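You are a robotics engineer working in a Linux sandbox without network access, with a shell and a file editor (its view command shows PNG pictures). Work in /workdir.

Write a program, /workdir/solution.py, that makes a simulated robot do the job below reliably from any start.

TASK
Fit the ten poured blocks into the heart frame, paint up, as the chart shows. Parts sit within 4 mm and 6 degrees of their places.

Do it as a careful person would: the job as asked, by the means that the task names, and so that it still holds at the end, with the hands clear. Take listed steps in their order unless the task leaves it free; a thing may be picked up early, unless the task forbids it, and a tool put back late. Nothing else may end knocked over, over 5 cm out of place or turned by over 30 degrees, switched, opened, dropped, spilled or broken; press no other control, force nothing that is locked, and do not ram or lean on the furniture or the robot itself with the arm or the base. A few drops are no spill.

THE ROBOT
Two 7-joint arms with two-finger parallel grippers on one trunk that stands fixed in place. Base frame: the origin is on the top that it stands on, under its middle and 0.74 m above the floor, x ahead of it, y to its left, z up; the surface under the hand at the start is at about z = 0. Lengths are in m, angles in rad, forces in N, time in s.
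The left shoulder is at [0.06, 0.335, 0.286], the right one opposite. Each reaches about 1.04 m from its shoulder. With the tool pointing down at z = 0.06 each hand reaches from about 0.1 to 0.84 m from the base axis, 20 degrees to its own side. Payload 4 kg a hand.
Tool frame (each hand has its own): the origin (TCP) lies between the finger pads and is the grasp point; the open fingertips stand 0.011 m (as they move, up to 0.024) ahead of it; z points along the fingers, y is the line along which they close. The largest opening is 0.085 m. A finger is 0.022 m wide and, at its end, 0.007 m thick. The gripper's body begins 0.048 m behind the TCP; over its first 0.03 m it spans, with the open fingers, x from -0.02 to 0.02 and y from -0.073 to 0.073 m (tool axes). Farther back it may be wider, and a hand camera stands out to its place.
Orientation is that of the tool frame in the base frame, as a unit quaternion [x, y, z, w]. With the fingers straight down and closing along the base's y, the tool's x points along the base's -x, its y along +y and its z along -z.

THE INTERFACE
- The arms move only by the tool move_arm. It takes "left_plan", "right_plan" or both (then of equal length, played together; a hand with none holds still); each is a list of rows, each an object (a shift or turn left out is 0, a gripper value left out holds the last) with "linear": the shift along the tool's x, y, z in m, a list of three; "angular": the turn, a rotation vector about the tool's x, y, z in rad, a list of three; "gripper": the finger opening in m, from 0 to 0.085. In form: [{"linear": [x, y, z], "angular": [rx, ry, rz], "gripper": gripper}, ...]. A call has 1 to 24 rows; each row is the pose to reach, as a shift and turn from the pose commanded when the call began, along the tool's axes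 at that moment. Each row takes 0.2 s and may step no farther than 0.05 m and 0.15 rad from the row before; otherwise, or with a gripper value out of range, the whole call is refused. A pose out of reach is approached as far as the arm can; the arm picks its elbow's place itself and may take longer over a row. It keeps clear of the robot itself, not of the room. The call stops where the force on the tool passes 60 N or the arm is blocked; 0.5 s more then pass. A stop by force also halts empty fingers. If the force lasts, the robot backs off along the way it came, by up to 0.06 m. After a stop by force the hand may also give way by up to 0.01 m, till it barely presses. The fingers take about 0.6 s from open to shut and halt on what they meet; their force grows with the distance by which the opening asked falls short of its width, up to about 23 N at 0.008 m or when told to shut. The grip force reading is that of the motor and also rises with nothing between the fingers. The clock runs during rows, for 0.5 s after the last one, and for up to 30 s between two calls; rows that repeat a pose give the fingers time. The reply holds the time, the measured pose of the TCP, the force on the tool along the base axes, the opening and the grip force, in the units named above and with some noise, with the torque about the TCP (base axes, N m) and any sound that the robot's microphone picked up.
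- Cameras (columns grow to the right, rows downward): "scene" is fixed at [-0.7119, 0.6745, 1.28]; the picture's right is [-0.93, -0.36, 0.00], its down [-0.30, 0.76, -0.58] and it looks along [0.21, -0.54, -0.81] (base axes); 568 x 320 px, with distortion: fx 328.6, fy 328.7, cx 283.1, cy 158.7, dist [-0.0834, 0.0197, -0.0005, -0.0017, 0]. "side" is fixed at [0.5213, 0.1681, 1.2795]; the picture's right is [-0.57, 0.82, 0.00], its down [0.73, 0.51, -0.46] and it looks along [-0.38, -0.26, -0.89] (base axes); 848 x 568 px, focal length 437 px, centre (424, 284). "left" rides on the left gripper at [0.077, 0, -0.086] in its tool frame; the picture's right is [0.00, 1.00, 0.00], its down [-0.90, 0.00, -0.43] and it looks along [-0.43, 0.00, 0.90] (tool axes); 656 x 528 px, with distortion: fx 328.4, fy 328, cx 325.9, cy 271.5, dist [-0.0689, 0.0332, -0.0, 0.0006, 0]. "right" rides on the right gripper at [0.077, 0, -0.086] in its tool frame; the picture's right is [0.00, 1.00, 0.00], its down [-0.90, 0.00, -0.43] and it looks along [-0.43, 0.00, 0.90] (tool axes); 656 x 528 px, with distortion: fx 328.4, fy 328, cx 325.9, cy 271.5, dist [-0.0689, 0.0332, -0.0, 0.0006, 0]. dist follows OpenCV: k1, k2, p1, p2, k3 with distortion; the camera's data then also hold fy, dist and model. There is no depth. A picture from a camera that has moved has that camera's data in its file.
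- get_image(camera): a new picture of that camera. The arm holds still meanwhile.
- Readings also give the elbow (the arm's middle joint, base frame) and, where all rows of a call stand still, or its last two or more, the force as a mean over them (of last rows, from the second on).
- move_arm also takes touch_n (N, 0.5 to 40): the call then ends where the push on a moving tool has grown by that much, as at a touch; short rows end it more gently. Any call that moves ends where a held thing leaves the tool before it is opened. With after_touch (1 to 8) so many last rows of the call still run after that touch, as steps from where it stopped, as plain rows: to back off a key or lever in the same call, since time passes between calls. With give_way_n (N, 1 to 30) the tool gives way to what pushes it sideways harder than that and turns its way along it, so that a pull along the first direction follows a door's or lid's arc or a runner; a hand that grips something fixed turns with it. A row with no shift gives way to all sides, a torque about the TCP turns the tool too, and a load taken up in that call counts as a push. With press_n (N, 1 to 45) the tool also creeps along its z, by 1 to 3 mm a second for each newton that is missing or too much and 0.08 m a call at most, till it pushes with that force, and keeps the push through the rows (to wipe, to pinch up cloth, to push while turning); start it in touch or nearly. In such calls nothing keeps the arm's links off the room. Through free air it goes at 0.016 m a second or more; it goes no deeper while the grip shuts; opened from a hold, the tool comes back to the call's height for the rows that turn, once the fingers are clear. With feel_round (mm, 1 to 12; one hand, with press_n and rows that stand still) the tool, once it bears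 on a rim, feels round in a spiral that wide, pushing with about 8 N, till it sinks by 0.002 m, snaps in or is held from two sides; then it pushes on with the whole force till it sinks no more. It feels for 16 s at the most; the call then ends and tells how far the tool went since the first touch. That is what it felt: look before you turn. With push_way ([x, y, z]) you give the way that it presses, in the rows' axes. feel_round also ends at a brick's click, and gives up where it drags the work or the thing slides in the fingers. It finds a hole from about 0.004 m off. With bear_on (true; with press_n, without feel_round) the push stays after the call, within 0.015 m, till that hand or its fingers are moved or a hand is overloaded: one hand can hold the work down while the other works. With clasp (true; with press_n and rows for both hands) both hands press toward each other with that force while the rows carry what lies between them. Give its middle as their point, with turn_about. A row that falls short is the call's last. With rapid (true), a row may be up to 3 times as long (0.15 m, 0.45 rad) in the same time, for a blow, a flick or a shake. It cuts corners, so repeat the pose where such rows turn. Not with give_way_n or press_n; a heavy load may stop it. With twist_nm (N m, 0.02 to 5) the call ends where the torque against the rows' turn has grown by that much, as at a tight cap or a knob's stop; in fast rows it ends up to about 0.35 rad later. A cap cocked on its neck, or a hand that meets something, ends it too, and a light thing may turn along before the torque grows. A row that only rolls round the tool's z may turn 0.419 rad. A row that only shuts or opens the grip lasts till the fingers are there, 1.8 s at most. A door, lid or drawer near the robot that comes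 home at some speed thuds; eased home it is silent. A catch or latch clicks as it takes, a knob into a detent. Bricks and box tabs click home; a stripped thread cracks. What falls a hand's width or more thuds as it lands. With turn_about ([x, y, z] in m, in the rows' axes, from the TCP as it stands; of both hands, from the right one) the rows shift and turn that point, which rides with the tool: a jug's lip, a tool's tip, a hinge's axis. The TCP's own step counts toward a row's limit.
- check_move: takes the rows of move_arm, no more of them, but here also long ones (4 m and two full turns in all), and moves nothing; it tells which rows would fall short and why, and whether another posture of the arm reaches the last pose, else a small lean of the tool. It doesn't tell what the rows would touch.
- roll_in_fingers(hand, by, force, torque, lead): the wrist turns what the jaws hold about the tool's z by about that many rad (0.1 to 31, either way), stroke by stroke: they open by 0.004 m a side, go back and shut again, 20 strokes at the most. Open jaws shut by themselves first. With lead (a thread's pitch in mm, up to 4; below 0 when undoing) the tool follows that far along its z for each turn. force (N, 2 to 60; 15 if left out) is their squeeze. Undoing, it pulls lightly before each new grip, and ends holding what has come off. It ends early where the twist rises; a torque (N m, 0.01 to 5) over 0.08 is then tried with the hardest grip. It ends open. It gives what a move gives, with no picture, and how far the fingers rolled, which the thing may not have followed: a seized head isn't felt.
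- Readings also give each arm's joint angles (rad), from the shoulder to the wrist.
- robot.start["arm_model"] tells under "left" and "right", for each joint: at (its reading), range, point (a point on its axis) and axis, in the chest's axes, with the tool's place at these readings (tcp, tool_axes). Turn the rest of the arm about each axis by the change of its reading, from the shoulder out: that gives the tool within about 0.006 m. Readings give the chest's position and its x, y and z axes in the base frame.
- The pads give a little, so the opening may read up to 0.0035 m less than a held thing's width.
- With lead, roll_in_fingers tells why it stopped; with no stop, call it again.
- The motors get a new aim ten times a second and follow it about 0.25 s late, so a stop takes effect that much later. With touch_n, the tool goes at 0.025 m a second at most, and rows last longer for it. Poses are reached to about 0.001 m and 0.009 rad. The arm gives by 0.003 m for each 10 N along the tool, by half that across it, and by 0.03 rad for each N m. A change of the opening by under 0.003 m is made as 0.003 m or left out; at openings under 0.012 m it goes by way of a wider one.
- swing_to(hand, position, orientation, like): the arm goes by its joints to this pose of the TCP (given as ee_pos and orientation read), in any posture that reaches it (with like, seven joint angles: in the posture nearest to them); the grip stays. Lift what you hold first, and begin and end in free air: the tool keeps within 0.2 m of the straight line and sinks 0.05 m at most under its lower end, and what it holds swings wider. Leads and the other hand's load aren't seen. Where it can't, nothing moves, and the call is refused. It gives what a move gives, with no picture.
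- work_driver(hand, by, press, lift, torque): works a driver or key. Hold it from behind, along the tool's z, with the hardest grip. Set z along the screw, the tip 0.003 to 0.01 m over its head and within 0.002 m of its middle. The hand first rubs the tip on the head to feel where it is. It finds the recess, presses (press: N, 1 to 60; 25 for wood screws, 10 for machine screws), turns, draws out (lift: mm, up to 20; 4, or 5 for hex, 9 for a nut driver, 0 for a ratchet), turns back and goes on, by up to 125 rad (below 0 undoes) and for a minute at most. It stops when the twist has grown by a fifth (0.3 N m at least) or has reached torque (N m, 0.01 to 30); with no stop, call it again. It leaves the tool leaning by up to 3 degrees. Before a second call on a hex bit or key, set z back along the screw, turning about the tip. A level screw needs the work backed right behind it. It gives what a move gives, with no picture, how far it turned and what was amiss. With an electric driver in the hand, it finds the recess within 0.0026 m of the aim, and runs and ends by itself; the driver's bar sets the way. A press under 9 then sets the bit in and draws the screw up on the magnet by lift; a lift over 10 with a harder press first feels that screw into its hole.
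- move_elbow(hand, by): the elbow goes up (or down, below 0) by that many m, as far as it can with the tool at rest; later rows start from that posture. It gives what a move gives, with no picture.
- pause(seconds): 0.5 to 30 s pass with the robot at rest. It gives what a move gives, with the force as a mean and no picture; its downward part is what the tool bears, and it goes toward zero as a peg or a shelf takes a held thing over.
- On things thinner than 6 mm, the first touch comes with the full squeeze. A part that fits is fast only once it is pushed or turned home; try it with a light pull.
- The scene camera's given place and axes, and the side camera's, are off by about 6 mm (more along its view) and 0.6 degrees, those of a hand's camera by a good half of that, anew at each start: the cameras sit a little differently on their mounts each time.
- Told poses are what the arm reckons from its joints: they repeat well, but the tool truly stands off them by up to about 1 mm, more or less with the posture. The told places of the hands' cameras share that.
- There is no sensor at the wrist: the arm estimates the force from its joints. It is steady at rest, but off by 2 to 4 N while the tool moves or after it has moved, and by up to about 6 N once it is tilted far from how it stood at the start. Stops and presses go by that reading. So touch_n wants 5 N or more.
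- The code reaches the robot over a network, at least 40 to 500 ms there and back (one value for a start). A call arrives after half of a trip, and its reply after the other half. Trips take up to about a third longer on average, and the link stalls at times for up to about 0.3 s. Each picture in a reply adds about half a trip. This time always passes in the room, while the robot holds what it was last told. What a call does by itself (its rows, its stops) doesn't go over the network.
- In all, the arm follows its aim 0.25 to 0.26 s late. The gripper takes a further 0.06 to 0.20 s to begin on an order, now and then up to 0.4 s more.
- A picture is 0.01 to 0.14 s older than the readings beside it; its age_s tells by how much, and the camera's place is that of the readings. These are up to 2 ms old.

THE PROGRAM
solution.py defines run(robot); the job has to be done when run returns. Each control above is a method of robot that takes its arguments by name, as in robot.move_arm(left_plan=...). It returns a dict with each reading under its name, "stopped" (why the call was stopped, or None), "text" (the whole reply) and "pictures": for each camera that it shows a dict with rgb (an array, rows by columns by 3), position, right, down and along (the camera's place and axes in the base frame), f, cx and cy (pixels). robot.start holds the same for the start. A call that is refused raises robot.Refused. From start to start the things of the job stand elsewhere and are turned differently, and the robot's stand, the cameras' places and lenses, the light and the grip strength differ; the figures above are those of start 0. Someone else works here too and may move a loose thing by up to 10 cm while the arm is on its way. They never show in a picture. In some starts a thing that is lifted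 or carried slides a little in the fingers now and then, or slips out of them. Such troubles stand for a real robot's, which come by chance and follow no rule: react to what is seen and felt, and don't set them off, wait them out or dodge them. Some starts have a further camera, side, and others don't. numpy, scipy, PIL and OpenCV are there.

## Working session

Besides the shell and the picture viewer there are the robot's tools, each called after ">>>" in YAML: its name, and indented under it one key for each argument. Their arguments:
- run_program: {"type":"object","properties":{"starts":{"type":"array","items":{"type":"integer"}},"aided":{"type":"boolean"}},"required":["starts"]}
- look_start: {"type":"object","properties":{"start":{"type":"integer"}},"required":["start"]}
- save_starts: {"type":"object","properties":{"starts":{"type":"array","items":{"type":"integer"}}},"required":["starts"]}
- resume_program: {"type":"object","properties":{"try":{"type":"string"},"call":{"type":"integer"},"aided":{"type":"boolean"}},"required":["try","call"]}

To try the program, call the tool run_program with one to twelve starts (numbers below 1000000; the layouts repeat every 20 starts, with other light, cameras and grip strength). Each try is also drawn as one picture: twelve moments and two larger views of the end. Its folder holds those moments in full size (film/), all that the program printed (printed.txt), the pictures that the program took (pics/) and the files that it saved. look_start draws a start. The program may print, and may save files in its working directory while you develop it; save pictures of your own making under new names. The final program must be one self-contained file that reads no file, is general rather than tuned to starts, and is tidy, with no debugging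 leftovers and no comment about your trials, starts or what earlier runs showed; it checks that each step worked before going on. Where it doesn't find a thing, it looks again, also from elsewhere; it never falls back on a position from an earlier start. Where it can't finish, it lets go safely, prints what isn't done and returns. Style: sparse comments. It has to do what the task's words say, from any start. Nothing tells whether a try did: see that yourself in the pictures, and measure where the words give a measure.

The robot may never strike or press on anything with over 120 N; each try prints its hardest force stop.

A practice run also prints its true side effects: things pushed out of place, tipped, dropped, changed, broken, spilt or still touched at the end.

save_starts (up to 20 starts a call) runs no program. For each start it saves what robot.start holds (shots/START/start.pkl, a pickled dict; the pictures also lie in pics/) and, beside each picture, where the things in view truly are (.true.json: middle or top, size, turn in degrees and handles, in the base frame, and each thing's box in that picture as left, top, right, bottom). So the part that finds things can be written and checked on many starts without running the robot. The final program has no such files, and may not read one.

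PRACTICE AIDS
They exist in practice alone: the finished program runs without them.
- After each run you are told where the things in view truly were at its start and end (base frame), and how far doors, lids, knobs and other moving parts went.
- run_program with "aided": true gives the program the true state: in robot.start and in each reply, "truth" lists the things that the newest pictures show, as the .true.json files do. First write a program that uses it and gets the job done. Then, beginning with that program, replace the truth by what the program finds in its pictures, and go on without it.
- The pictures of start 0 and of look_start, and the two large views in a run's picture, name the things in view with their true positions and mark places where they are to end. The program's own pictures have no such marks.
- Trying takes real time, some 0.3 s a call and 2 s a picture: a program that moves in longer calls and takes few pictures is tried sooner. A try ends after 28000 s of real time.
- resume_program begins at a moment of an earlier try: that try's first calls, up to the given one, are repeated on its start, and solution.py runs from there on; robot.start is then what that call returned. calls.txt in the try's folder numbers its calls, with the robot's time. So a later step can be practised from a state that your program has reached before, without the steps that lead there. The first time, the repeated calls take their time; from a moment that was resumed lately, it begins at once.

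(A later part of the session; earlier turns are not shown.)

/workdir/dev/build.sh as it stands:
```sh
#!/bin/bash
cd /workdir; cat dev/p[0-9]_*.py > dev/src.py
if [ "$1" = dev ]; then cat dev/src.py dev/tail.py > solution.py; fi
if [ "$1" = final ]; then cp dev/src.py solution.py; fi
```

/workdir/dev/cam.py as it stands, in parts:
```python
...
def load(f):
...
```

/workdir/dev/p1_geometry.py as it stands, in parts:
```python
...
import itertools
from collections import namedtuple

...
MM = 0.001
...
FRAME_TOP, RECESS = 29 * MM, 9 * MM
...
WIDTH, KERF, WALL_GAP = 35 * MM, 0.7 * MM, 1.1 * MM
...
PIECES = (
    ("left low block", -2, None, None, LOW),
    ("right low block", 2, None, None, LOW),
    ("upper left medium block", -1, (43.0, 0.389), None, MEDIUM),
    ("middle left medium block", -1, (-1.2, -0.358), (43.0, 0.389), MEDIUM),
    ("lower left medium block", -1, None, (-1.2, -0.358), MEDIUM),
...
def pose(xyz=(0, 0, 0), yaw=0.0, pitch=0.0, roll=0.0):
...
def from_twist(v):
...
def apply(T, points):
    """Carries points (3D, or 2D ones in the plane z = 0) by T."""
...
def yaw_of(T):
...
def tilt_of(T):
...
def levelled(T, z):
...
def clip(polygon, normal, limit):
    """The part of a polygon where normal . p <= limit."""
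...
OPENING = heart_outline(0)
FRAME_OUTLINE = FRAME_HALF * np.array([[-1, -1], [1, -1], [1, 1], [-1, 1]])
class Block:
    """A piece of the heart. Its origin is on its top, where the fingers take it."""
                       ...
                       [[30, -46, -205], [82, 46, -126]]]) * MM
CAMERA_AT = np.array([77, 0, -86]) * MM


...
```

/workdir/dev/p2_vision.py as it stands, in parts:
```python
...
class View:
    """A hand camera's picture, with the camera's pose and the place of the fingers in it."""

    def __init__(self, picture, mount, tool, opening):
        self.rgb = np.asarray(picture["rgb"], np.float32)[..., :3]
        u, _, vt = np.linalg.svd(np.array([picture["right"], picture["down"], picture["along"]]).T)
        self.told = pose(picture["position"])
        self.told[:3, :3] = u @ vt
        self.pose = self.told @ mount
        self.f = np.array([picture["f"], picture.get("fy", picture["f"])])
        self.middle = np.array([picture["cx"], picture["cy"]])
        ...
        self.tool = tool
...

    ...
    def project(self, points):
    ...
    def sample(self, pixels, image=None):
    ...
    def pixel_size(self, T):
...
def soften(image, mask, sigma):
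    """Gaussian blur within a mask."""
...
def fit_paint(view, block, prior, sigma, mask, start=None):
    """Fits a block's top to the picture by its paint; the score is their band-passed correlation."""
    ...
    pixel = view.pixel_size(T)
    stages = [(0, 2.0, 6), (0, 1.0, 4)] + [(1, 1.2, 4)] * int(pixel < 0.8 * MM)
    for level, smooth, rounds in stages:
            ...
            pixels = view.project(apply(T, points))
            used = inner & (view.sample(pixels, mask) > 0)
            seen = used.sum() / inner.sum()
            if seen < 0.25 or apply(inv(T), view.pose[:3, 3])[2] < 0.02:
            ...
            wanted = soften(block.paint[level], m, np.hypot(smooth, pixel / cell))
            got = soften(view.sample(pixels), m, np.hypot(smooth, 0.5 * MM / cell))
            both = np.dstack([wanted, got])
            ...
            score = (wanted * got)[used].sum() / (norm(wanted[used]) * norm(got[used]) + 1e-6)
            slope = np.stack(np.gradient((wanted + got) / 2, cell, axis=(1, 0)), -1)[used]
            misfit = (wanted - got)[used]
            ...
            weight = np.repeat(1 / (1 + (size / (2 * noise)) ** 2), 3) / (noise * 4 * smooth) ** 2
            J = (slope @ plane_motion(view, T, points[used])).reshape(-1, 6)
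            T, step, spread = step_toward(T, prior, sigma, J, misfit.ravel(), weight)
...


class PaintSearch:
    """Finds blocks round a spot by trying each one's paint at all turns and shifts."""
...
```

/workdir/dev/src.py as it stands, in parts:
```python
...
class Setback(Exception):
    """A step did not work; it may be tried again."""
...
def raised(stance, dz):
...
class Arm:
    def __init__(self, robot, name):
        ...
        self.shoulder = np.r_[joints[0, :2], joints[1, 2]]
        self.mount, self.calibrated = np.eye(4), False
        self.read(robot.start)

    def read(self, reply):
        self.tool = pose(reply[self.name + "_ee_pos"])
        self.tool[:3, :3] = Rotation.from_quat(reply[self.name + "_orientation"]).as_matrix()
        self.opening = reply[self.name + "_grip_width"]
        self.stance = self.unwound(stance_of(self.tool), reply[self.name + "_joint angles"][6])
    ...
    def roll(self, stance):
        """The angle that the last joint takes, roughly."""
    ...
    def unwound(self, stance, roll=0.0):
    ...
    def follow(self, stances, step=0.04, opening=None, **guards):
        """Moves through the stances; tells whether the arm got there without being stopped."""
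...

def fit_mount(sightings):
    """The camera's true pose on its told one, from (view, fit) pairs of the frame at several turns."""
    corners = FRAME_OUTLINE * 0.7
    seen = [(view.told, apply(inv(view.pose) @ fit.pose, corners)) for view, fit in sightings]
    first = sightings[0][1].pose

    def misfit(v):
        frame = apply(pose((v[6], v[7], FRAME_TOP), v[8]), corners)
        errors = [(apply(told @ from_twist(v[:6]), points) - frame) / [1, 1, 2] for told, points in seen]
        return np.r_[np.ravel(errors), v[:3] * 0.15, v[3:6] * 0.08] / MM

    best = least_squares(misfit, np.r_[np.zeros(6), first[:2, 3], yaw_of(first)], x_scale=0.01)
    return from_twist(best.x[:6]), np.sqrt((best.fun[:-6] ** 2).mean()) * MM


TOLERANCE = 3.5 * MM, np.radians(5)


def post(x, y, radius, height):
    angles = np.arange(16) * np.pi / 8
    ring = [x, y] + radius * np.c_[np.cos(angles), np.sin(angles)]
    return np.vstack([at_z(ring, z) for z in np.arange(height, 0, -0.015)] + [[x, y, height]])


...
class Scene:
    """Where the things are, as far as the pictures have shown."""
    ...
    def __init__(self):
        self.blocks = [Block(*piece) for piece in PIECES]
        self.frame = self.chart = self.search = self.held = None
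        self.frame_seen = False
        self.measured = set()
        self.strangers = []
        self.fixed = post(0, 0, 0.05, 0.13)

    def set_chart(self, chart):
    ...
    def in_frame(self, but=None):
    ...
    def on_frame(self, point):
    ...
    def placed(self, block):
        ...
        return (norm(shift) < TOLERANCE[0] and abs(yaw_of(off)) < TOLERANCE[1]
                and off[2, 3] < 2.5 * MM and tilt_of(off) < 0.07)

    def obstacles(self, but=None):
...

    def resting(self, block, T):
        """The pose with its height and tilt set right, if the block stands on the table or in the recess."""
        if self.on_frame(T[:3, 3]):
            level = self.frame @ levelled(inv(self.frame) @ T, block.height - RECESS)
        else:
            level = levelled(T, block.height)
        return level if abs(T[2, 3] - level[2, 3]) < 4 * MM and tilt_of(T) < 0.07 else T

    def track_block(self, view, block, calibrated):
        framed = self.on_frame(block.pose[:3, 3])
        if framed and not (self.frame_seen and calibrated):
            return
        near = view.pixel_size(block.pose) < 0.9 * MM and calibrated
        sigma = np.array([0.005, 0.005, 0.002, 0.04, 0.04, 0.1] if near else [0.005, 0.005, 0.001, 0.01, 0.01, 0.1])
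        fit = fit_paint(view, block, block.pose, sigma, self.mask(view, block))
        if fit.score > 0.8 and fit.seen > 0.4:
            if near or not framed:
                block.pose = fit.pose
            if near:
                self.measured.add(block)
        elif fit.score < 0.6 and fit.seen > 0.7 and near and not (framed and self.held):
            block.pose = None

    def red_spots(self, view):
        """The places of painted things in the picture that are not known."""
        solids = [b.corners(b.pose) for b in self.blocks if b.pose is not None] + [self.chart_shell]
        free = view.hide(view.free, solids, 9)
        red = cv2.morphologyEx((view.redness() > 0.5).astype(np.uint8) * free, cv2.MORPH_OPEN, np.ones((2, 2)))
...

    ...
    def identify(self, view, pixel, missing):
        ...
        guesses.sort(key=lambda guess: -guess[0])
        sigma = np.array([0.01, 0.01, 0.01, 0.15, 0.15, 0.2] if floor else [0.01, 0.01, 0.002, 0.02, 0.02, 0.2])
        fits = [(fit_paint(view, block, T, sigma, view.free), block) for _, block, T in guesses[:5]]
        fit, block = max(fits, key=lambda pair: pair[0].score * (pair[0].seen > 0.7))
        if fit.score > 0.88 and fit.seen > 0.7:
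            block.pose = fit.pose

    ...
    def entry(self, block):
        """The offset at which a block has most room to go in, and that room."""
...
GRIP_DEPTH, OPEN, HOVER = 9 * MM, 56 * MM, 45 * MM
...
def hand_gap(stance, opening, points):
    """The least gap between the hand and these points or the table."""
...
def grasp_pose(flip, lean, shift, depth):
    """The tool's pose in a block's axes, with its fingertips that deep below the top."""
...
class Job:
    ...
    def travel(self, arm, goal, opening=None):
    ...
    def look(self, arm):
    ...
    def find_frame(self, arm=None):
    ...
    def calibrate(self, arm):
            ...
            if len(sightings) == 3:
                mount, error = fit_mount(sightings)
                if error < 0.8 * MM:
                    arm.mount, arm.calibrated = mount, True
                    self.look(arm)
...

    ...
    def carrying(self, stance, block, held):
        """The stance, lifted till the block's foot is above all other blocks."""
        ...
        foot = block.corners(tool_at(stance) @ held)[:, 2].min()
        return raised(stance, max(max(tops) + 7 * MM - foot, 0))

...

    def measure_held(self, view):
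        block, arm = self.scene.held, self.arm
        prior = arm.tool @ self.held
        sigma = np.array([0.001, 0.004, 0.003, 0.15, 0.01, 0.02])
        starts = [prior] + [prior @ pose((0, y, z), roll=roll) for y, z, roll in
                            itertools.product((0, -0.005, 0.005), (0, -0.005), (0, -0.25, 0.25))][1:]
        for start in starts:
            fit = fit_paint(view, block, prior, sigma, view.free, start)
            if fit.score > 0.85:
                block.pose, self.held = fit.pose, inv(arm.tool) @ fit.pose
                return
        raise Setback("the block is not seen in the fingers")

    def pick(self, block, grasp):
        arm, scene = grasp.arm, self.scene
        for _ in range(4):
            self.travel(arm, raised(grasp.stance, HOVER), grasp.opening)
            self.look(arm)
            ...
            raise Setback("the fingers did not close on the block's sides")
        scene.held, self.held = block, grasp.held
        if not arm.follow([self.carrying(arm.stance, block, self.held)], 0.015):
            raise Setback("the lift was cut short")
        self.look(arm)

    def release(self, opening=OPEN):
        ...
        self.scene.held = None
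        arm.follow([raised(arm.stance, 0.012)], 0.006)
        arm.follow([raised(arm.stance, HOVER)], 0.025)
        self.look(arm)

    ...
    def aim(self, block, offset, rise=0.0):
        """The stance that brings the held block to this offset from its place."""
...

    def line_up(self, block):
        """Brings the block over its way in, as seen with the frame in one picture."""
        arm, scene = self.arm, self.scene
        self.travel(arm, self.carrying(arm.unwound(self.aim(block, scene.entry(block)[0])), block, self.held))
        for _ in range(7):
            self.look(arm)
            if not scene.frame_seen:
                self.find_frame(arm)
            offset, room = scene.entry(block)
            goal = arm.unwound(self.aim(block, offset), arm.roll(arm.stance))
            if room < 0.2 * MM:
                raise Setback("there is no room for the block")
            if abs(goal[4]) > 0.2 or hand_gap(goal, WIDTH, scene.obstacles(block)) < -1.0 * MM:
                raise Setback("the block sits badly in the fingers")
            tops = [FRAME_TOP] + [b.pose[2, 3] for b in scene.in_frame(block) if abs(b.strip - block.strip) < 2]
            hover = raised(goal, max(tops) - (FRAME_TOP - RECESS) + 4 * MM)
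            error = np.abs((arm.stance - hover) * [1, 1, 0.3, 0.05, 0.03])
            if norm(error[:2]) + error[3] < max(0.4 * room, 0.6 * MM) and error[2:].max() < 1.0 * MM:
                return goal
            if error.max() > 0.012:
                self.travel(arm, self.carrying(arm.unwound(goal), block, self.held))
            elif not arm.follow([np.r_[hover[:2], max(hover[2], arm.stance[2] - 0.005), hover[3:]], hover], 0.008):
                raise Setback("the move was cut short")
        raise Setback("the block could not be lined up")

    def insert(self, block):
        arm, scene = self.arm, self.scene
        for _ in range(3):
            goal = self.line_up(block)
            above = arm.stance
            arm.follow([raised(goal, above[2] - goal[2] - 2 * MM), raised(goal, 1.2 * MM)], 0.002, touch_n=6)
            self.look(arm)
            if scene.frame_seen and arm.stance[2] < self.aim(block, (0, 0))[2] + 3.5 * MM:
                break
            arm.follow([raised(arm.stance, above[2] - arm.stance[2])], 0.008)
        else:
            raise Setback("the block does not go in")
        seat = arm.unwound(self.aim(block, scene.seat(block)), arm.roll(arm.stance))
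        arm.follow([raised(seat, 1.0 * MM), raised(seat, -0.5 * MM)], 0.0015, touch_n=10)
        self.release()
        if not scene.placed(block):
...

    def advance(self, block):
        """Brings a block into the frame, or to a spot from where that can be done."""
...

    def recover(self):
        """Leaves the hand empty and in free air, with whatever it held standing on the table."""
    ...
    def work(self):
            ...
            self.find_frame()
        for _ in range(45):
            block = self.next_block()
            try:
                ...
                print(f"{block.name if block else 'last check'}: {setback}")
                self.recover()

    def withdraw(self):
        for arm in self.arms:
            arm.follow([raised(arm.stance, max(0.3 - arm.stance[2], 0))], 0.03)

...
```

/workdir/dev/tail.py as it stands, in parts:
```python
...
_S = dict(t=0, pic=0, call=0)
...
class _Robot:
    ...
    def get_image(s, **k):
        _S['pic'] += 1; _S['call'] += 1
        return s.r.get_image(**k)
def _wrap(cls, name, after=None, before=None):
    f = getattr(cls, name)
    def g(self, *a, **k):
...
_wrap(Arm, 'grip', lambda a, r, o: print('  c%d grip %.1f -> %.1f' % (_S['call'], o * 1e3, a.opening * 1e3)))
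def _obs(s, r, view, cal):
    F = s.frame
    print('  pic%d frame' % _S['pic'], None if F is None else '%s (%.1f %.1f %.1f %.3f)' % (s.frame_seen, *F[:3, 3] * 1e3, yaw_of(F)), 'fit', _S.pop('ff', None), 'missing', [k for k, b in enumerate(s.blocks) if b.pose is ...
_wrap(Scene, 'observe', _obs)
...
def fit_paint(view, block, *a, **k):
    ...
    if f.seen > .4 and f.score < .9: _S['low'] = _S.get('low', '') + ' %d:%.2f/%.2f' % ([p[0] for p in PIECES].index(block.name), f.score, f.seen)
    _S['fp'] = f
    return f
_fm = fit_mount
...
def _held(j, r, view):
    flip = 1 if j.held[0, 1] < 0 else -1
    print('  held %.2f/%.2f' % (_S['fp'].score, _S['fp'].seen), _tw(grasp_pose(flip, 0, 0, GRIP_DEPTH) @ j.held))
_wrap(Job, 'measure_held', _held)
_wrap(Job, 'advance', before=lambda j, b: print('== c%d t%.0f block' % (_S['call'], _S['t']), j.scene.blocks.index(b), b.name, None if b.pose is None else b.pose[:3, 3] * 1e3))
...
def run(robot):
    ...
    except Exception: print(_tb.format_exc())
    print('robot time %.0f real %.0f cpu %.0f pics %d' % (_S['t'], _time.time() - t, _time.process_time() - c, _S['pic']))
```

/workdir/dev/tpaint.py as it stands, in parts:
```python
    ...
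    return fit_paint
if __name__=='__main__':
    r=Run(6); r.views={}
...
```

```bash
cd /workdir; cat > dev/ed.py <<'E'
def sub(f,a,b):
    f='/workdir/dev/'+f; s=open(f).read(); assert s.count(a)==1,(s.count(a),a); open(f,'w').write(s.replace(a,b))
def block(f,start,end,new):
    f='/workdir/dev/'+f; s=open(f).read(); assert s.count(start)==1,(s.count(start),start); i=s.index(start); j=s.index(end,i+1) if end else len(s); open(f,'w').write(s[:i]+new+s[j:])
P1,P2,P3,P4,P5='p1_geometry.py','p2_vision.py','p3_arm.py','p4_scene.py','p5_job.py'
E
python3 - <<'E'
import sys; sys.path.insert(0,'dev')
from ed import *
block(P2,"    def __init__(self, picture, mount","        self.f =",'''    def __init__(self, picture, mount, tool, opening):
        self.rgb = np.asarray(picture["rgb"], np.float32)[..., :3]
        self.pose = tool @ mount
''')
sub(P2,'''            used = inner & (view.sample(pixels, mask) > 0)
''','''            rgb = view.sample(pixels)
            used = inner & (view.sample(pixels, mask) > 0) & (rgb.min(2) < 245)
''')
sub(P2,"got = soften(view.sample(pixels), m,","got = soften(rgb, m,")
block(P2,"            slope = np.stack","            J = (slope",'''            slope = np.stack(np.gradient(wanted, cell, axis=(1, 0)), -1)[used]
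            misfit = (wanted - got)[used]
            energy = soften(((wanted - got) ** 2).sum(2, keepdims=True), m, 2 * smooth)[used][:, 0]
            noise = np.sqrt(energy.mean()) + 0.5
            weight = np.repeat(1 / (1 + energy / (2 * noise) ** 2), 3) / (noise * 6 * smooth) ** 2
''')
sub(P2,"[(1, 1.2, 4)]","[(1, 1.2, 5)]")
sub(P1,"CAMERA_AT = np.array([77, 0, -86]) * MM\n","")
sub(P3,'''        self.mount, self.calibrated = np.eye(4), False
        self.read(robot.start)
''','''        self.read(robot.start)
        picture = robot.start["pictures"][name]
        camera = pose(picture["position"])
        camera[:3, :3] = Rotation.from_matrix(np.c_[picture["right"], picture["down"], picture["along"]]).as_matrix()
        self.mount, self.calibrated = inv(self.tool) @ camera, False
''')
block(P3,"def fit_mount",None,'''def fit_mount(sightings):
    """The twist from the camera's assumed pose to its true one, from (view, fit) pairs of the frame."""
    corners = FRAME_OUTLINE * 0.7
    seen = [(view.pose, apply(inv(view.pose) @ fit.pose, corners)) for view, fit in sightings]
    first = sightings[0][1].pose

    def misfit(v):
        frame = apply(pose((v[6], v[7], FRAME_TOP), v[8]), corners)
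        errors = [(apply(camera @ from_twist(v[:6]), points) - frame) / [1, 1, 2] for camera, points in seen]
        return np.r_[np.ravel(errors), v[:3] * 0.15, v[3:6] * 0.08] / MM

    best = least_squares(misfit, np.r_[np.zeros(6), first[:2, 3], yaw_of(first)], x_scale=0.01)
    return from_twist(best.x[:6]), np.sqrt((best.fun[:-6] ** 2).mean()) * MM
''')
sub(P5,'''                mount, error = fit_mount(sightings)
                if error < 0.8 * MM:
                    arm.mount, arm.calibrated = mount, True''','''                correction, error = fit_mount(sightings)
                if error < 0.8 * MM:
                    arm.mount, arm.calibrated = arm.mount @ correction, True''')
block(P4,"    def resting(","    def red_spots",'''    def resting(self, block, T):
        """The pose with its height and tilt set right, if the block stands on the table or in the recess."""
        if self.on_frame(T[:3, 3]):
            level = self.frame @ levelled(inv(self.frame) @ T, block.height - RECESS)
        else:
            level = levelled(T, block.height)
        return level if np.abs(apply(inv(level) @ T, block.outline)[:, 2]).max() < 5.5 * MM else T

    def track_block(self, view, block, calibrated):
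        framed = self.on_frame(block.pose[:3, 3])
        near = view.pixel_size(block.pose) < 0.9 * MM and calibrated
        if framed and not (self.frame_seen and near):
            return
        mask = self.mask(view, block)
        fit = fit_paint(view, block, self.resting(block, block.pose), FLAT if framed else LEVEL, mask)
        if near and fit.score < 0.96 and fit.seen > 0.7:
            free = fit_paint(view, block, block.pose, ANY_TILT, mask)
            if free.score > fit.score + 0.04 and self.resting(block, free.pose) is free.pose:
                fit = free
        if fit.score > 0.8 and fit.seen > 0.5:
            block.pose = fit.pose
            if near:
                self.measured.add(block)
        elif fit.score < 0.55 and fit.seen > 0.8 and near and not (framed and self.held):
            block.pose = None

''')
sub(P4,"TOLERANCE = 3.5 * MM, np.radians(5)\n",'''TOLERANCE = 3.5 * MM, np.radians(5)
# How far a block's pose may stray from the one expected: three shifts and three turns.
FLAT = np.array([0.005, 0.005, 0.0001, 0.002, 0.002, 0.1])
LEVEL = np.array([0.005, 0.005, 0.0004, 0.004, 0.004, 0.1])
ANY_TILT = np.array([0.01, 0.01, 0.01, 0.15, 0.15, 0.2])
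GRIPPED = np.array([0.001, 0.003, 0.0001, 0.002, 0.002, 0.02])
SLID = np.array([0.001, 0.002, 0.004, 0.15, 0.005, 0.02])
''')
sub(P4,"sigma = np.array([0.01, 0.01, 0.01, 0.15, 0.15, 0.2] if floor else [0.01, 0.01, 0.002, 0.02, 0.02, 0.2])","sigma = ANY_TILT if floor else LEVEL * 4")
sub(P4,"        if fit.score > 0.88 and fit.seen > 0.7:\n            block.pose = fit.pose","        if fit.score > 0.88 and fit.seen > 0.7:\n            block.pose = self.resting(block, fit.pose)")
sub(P4,"and off[2, 3] < 2.5 * MM and tilt_of(off) < 0.07)","and apply(off, block.outline)[:, 2].max() < 4 * MM)")
block(P5,"    def measure_held","    def pick",'''    def measure_held(self, view):
        """Finds the held block's pose anew, in case it has slid in the fingers."""
        block, tool = self.scene.held, self.arm.tool
        prior = tool @ self.held
        fit = fit_paint(view, block, prior, GRIPPED, view.free)
        shifted = abs((inv(prior) @ fit.pose)[1, 3]) > 0.6 * MM
        if shifted or fit.score < 0.95:
            starts = [prior @ pose((0, 0, z), roll=roll) for z in (0, -3 * MM, -6 * MM) for roll in (0, -0.2, 0.2)]
            slid = max((fit_paint(view, block, prior, SLID, view.free, start) for start in starts), key=lambda f: f.score)
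            if shifted or slid.score > fit.score + 0.03:
                fit = slid
        self.held_seen = fit.score > 0.75
        if self.held_seen:
            self.held = inv(tool) @ fit.pose
        block.pose = tool @ self.held

''')
sub(P5,'''        scene.held, self.held = block, grasp.held
        if not arm.follow([self.carrying(arm.stance, block, self.held)], 0.015):
            raise Setback("the lift was cut short")
        self.look(arm)
''','''        before = block.pose
        self.look(arm)
        block.pose = before if block.pose is None else block.pose
        scene.held, self.held = block, inv(arm.tool) @ block.pose
        if not arm.follow([self.carrying(arm.stance, block, self.held)], 0.015):
            raise Setback("the lift was cut short")
''')
sub(P5,"max(max(tops) + 7 * MM - foot, 0)","max(max(tops) + 10 * MM - foot, 0)")
sub(P5,"        self.held = None\n\n    # Moving","        self.held, self.held_seen = None, False\n\n    # Moving")
block(P5,"    def line_up","    def advance",'''    def line_up(self, block):
        """Brings the block over its way in, as seen with the frame in one picture."""
        arm, scene = self.arm, self.scene
        self.travel(arm, self.carrying(arm.unwound(self.aim(block, scene.entry(block)[0])), block, self.held))
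        for _ in range(7):
            self.look(arm)
            if not scene.frame_seen:
                self.find_frame(arm)
            offset, room = scene.entry(block)
            goal = arm.unwound(self.aim(block, offset), arm.roll(arm.stance))
            if room < 0.2 * MM:
                raise Setback("there is no room for the block")
            if not self.held_seen or abs(goal[4]) > 0.2 or hand_gap(goal, WIDTH, scene.obstacles(block)) < -1.0 * MM:
                raise Setback("the block sits badly in the fingers")
            tops = [FRAME_TOP] + [b.pose[2, 3] for b in scene.in_frame(block) if abs(b.strip - block.strip) < 2]
            hover = raised(goal, max(tops) - (FRAME_TOP - RECESS) + 5 * MM)
            error = np.abs(arm.stance - hover) * [1, 1, 0.05, 0.05, 0.03]
            if norm(error) < max(0.4 * room, 0.7 * MM):
                return [hover, goal]
            if norm(error) > 0.012:
                self.travel(arm, self.carrying(arm.unwound(goal), block, self.held))
                continue
            way = [raised(hover, max(arm.stance[2] - hover[2] - 4 * MM, 0)), hover]
            if room > 2.4 * MM and norm(error) < 0.005:
                return [*way, goal]
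            if not arm.follow(way, 0.008):
                raise Setback("the move was cut short")
        raise Setback("the block could not be lined up")

    def insert(self, block):
        arm, scene = self.arm, self.scene
        for _ in range(3):
            *way, goal = self.line_up(block)
            arm.follow([*way, raised(goal, 1.0 * MM)], 0.0028, touch_n=6)
            self.look(arm)
            if scene.frame_seen and arm.stance[2] < self.aim(block, (0, 0))[2] + 4 * MM:
                break
            arm.follow([self.carrying(arm.stance, block, self.held)], 0.008)
        else:
            raise Setback("the block does not go in")
        seat = arm.unwound(self.aim(block, scene.seat(block)), arm.roll(arm.stance))
        arm.follow([raised(seat, 0.8 * MM), raised(seat, -0.5 * MM)], 0.0015, touch_n=10)
        self.release()
        if not scene.placed(block):
            raise Setback("the block is not in its place")

''')
sub(P5,'''        arm.follow([raised(arm.stance, 0.012)], 0.006)
        arm.follow([raised(arm.stance, HOVER)], 0.025)
''','''        arm.follow([raised(arm.stance, dz) for dz in (0.004, 0.012, 0.06)], 0.025)
''')
sub(P5,"        for _ in range(45):\n","        failures = Counter()\n        for _ in range(60):\n")
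sub(P5,"                self.recover()\n","                self.recover()\n                failures[block] += 1\n                if failures[block] > 6:\n                    return\n")
sub(P1,"from collections import namedtuple","from collections import Counter, namedtuple")
sub('tail.py',"    print('  held %.2f/%.2f' % (_S['fp'].score, _S['fp'].seen), _tw(grasp_pose(flip, 0, 0, GRIP_DEPTH) @ j.held))","    print('  held', j.held_seen, _S.pop('sc', [])[:3], _tw(grasp_pose(flip, 0, 0, GRIP_DEPTH) @ j.held)); _S.pop('low', 0)")
sub('tail.py',"_wrap(Job, 'measure_held', _held)","_wrap(Job, 'measure_held', _held, lambda *a: _S.update(sc=[]))\n_wrap(Job, 'pick', lambda j, *a: _held(j, 0, 0))")
sub('tail.py',"    _S['fp'] = f\n","    _S.setdefault('sc', []).append(round(f.score, 2))\n")
sub('tail.py',"'low', _S.pop('low', ''))","'low', _S.pop('low', '')[:90])")
sub('tail.py',"        _S['pic'] += 1; _S['call'] += 1\n        return s.r.get_image(**k)","        _S['pic'] += 1; _S['call'] += 1\n        return s.r.get_image(**k)\n_REC = []\ndef _save(): _pickle.dump(_REC, open('rec.pkl', 'wb'))")
sub('tail.py',"def _obs(s, r, view, cal):","_wrap(Arm, 'view', lambda a, v: _REC.append(dict(arm=a.name, tool=a.tool, mount=a.mount, opening=a.opening, cal=a.calibrated, call=_S['call'], state=_state())))\ndef _state():\n    j = _S['job']; s = j.scene\n    return dict(frame=s.frame, chart=s.chart, poses=[b.pose for b in s.blocks], held=s.held and s.blocks.index(s.held), grip=j.held, strangers=list(s.strangers))\n_wrap(Job, '__init__', lambda j, r, robot: _S.update(job=j))\ndef _obs(s, r, view, cal):")
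sub('tail.py',"    print('robot time","    _save()\n    print('robot time")
E
cat > dev/rp.py <<'E'
import sys,glob,pickle,json,time,re,os; sys.path.insert(0,'dev')
from src import *
np.set_printoptions(linewidth=200,suppress=True,precision=2)
class Run:
    def __init__(s,n):
        s.d=glob.glob(f'runs/{n:03d}_*')[0]
        s.files=[f for f in sorted(glob.glob(s.d+'/pics/*.png'),key=lambda f:int(os.path.basename(f).split('_')[0])) if not os.path.basename(f).startswith('000')]
        s.log=open(s.d+'/printed.txt').read().split('\n'); s.rec=pickle.load(open(s.d+'/rec.pkl','rb'))
        s.files=s.files[len(s.files)-len(s.rec):]
        s.B=[Block(*p) for p in PIECES]; s.search=None
        if os.path.exists(s.d+'/paint.pkl'):
            for b,p in zip(s.B,pickle.load(open(s.d+'/paint.pkl','rb'))): b.paint=p
    def view(s,k):
        f=s.files[k-1]; p=json.load(open(f[:-3]+'json')); p['rgb']=cv2.imread(f)[...,::-1]; r=s.rec[k-1]
        return View(p,r['mount'],r['tool'],r['opening'])
    def scene(s,k):
        """the state just before picture k"""
        st=s.rec[k-1]['state']; S=Scene(); S.blocks=s.B; s.search=s.search or PaintSearch(s.B); S.search=s.search
        S.set_chart(st['chart'] if st['chart'] is not None else s.rec[-1]['state']['chart']); S.frame=st['frame']; S.strangers=list(st['strangers'])
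        for b,T in zip(s.B,st['poses']): b.pose=T
        S.held=None if st['held'] is None else s.B[st['held']]
        if S.held: S.held.pose=s.rec[k-1]['tool']@st['grip']
        return S
def show(ims,cols=2,scale=1,name='v/a.png'):
    ims=[np.clip(i,0,255).astype(np.uint8) for i in ims]
    while len(ims)%cols: ims.append(ims[0]*0)
    im=np.vstack([np.hstack(ims[i:i+cols]) for i in range(0,len(ims),cols)])
    cv2.imwrite(name,cv2.resize(im[...,::-1],None,fx=scale,fy=scale,interpolation=cv2.INTER_AREA if scale<1 else cv2.INTER_LINEAR))
def overlay(v,st):
    im=v.rgb.astype(np.uint8).copy()
    def poly(T,P,c): cv2.polylines(im,[(v.project(apply(T,P))*8).astype(np.int32)],True,c,1,cv2.LINE_AA,3)
    if st['frame'] is not None: poly(st['frame'],OPENING,(0,0,255))
    for p,T in zip(PIECES,st['poses']):
        if T is not None and apply(inv(v.pose),T[:3,3])[2]>.05: poly(T,Block(*p).outline,(0,255,0))
    return im
if __name__=='__main__':
    r=Run(int(sys.argv[1])); ks=[int(k) for k in sys.argv[2].split(',')]
    ims=[]
    for k in ks:
        v=r.view(k); im=overlay(v,r.rec[min(k,len(r.rec)-1)]['state']) if len(sys.argv)>5 else v.rgb.astype(np.uint8); cv2.putText(im,str(k),(8,24),0,.8,(0,255,0),2); ims.append(im)
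    show(ims,int(sys.argv[3]) if len(sys.argv)>3 else 2,float(sys.argv[4]) if len(sys.argv)>4 else 1)
E
cat > dev/sum.sh <<'E'
#!/bin/bash
for n in "$@"; do f=$(ls -d runs/$(printf %03d $n)_*); echo "#### $f"; grep -v "^  c[0-9]* t\|^  pic\|^  entry\|^  seat\|^  held\|^  c[0-9]* grip\|search chart\|^  plan.*True\|^  in frame\|^== " $f/printed.txt | cut -c1-170; grep "in frame" $f/printed.txt | tail -1; done
E
chmod +x dev/sum.sh; dev/build.sh dev; python3 -c "import solution"
```

```text
(no output)
```

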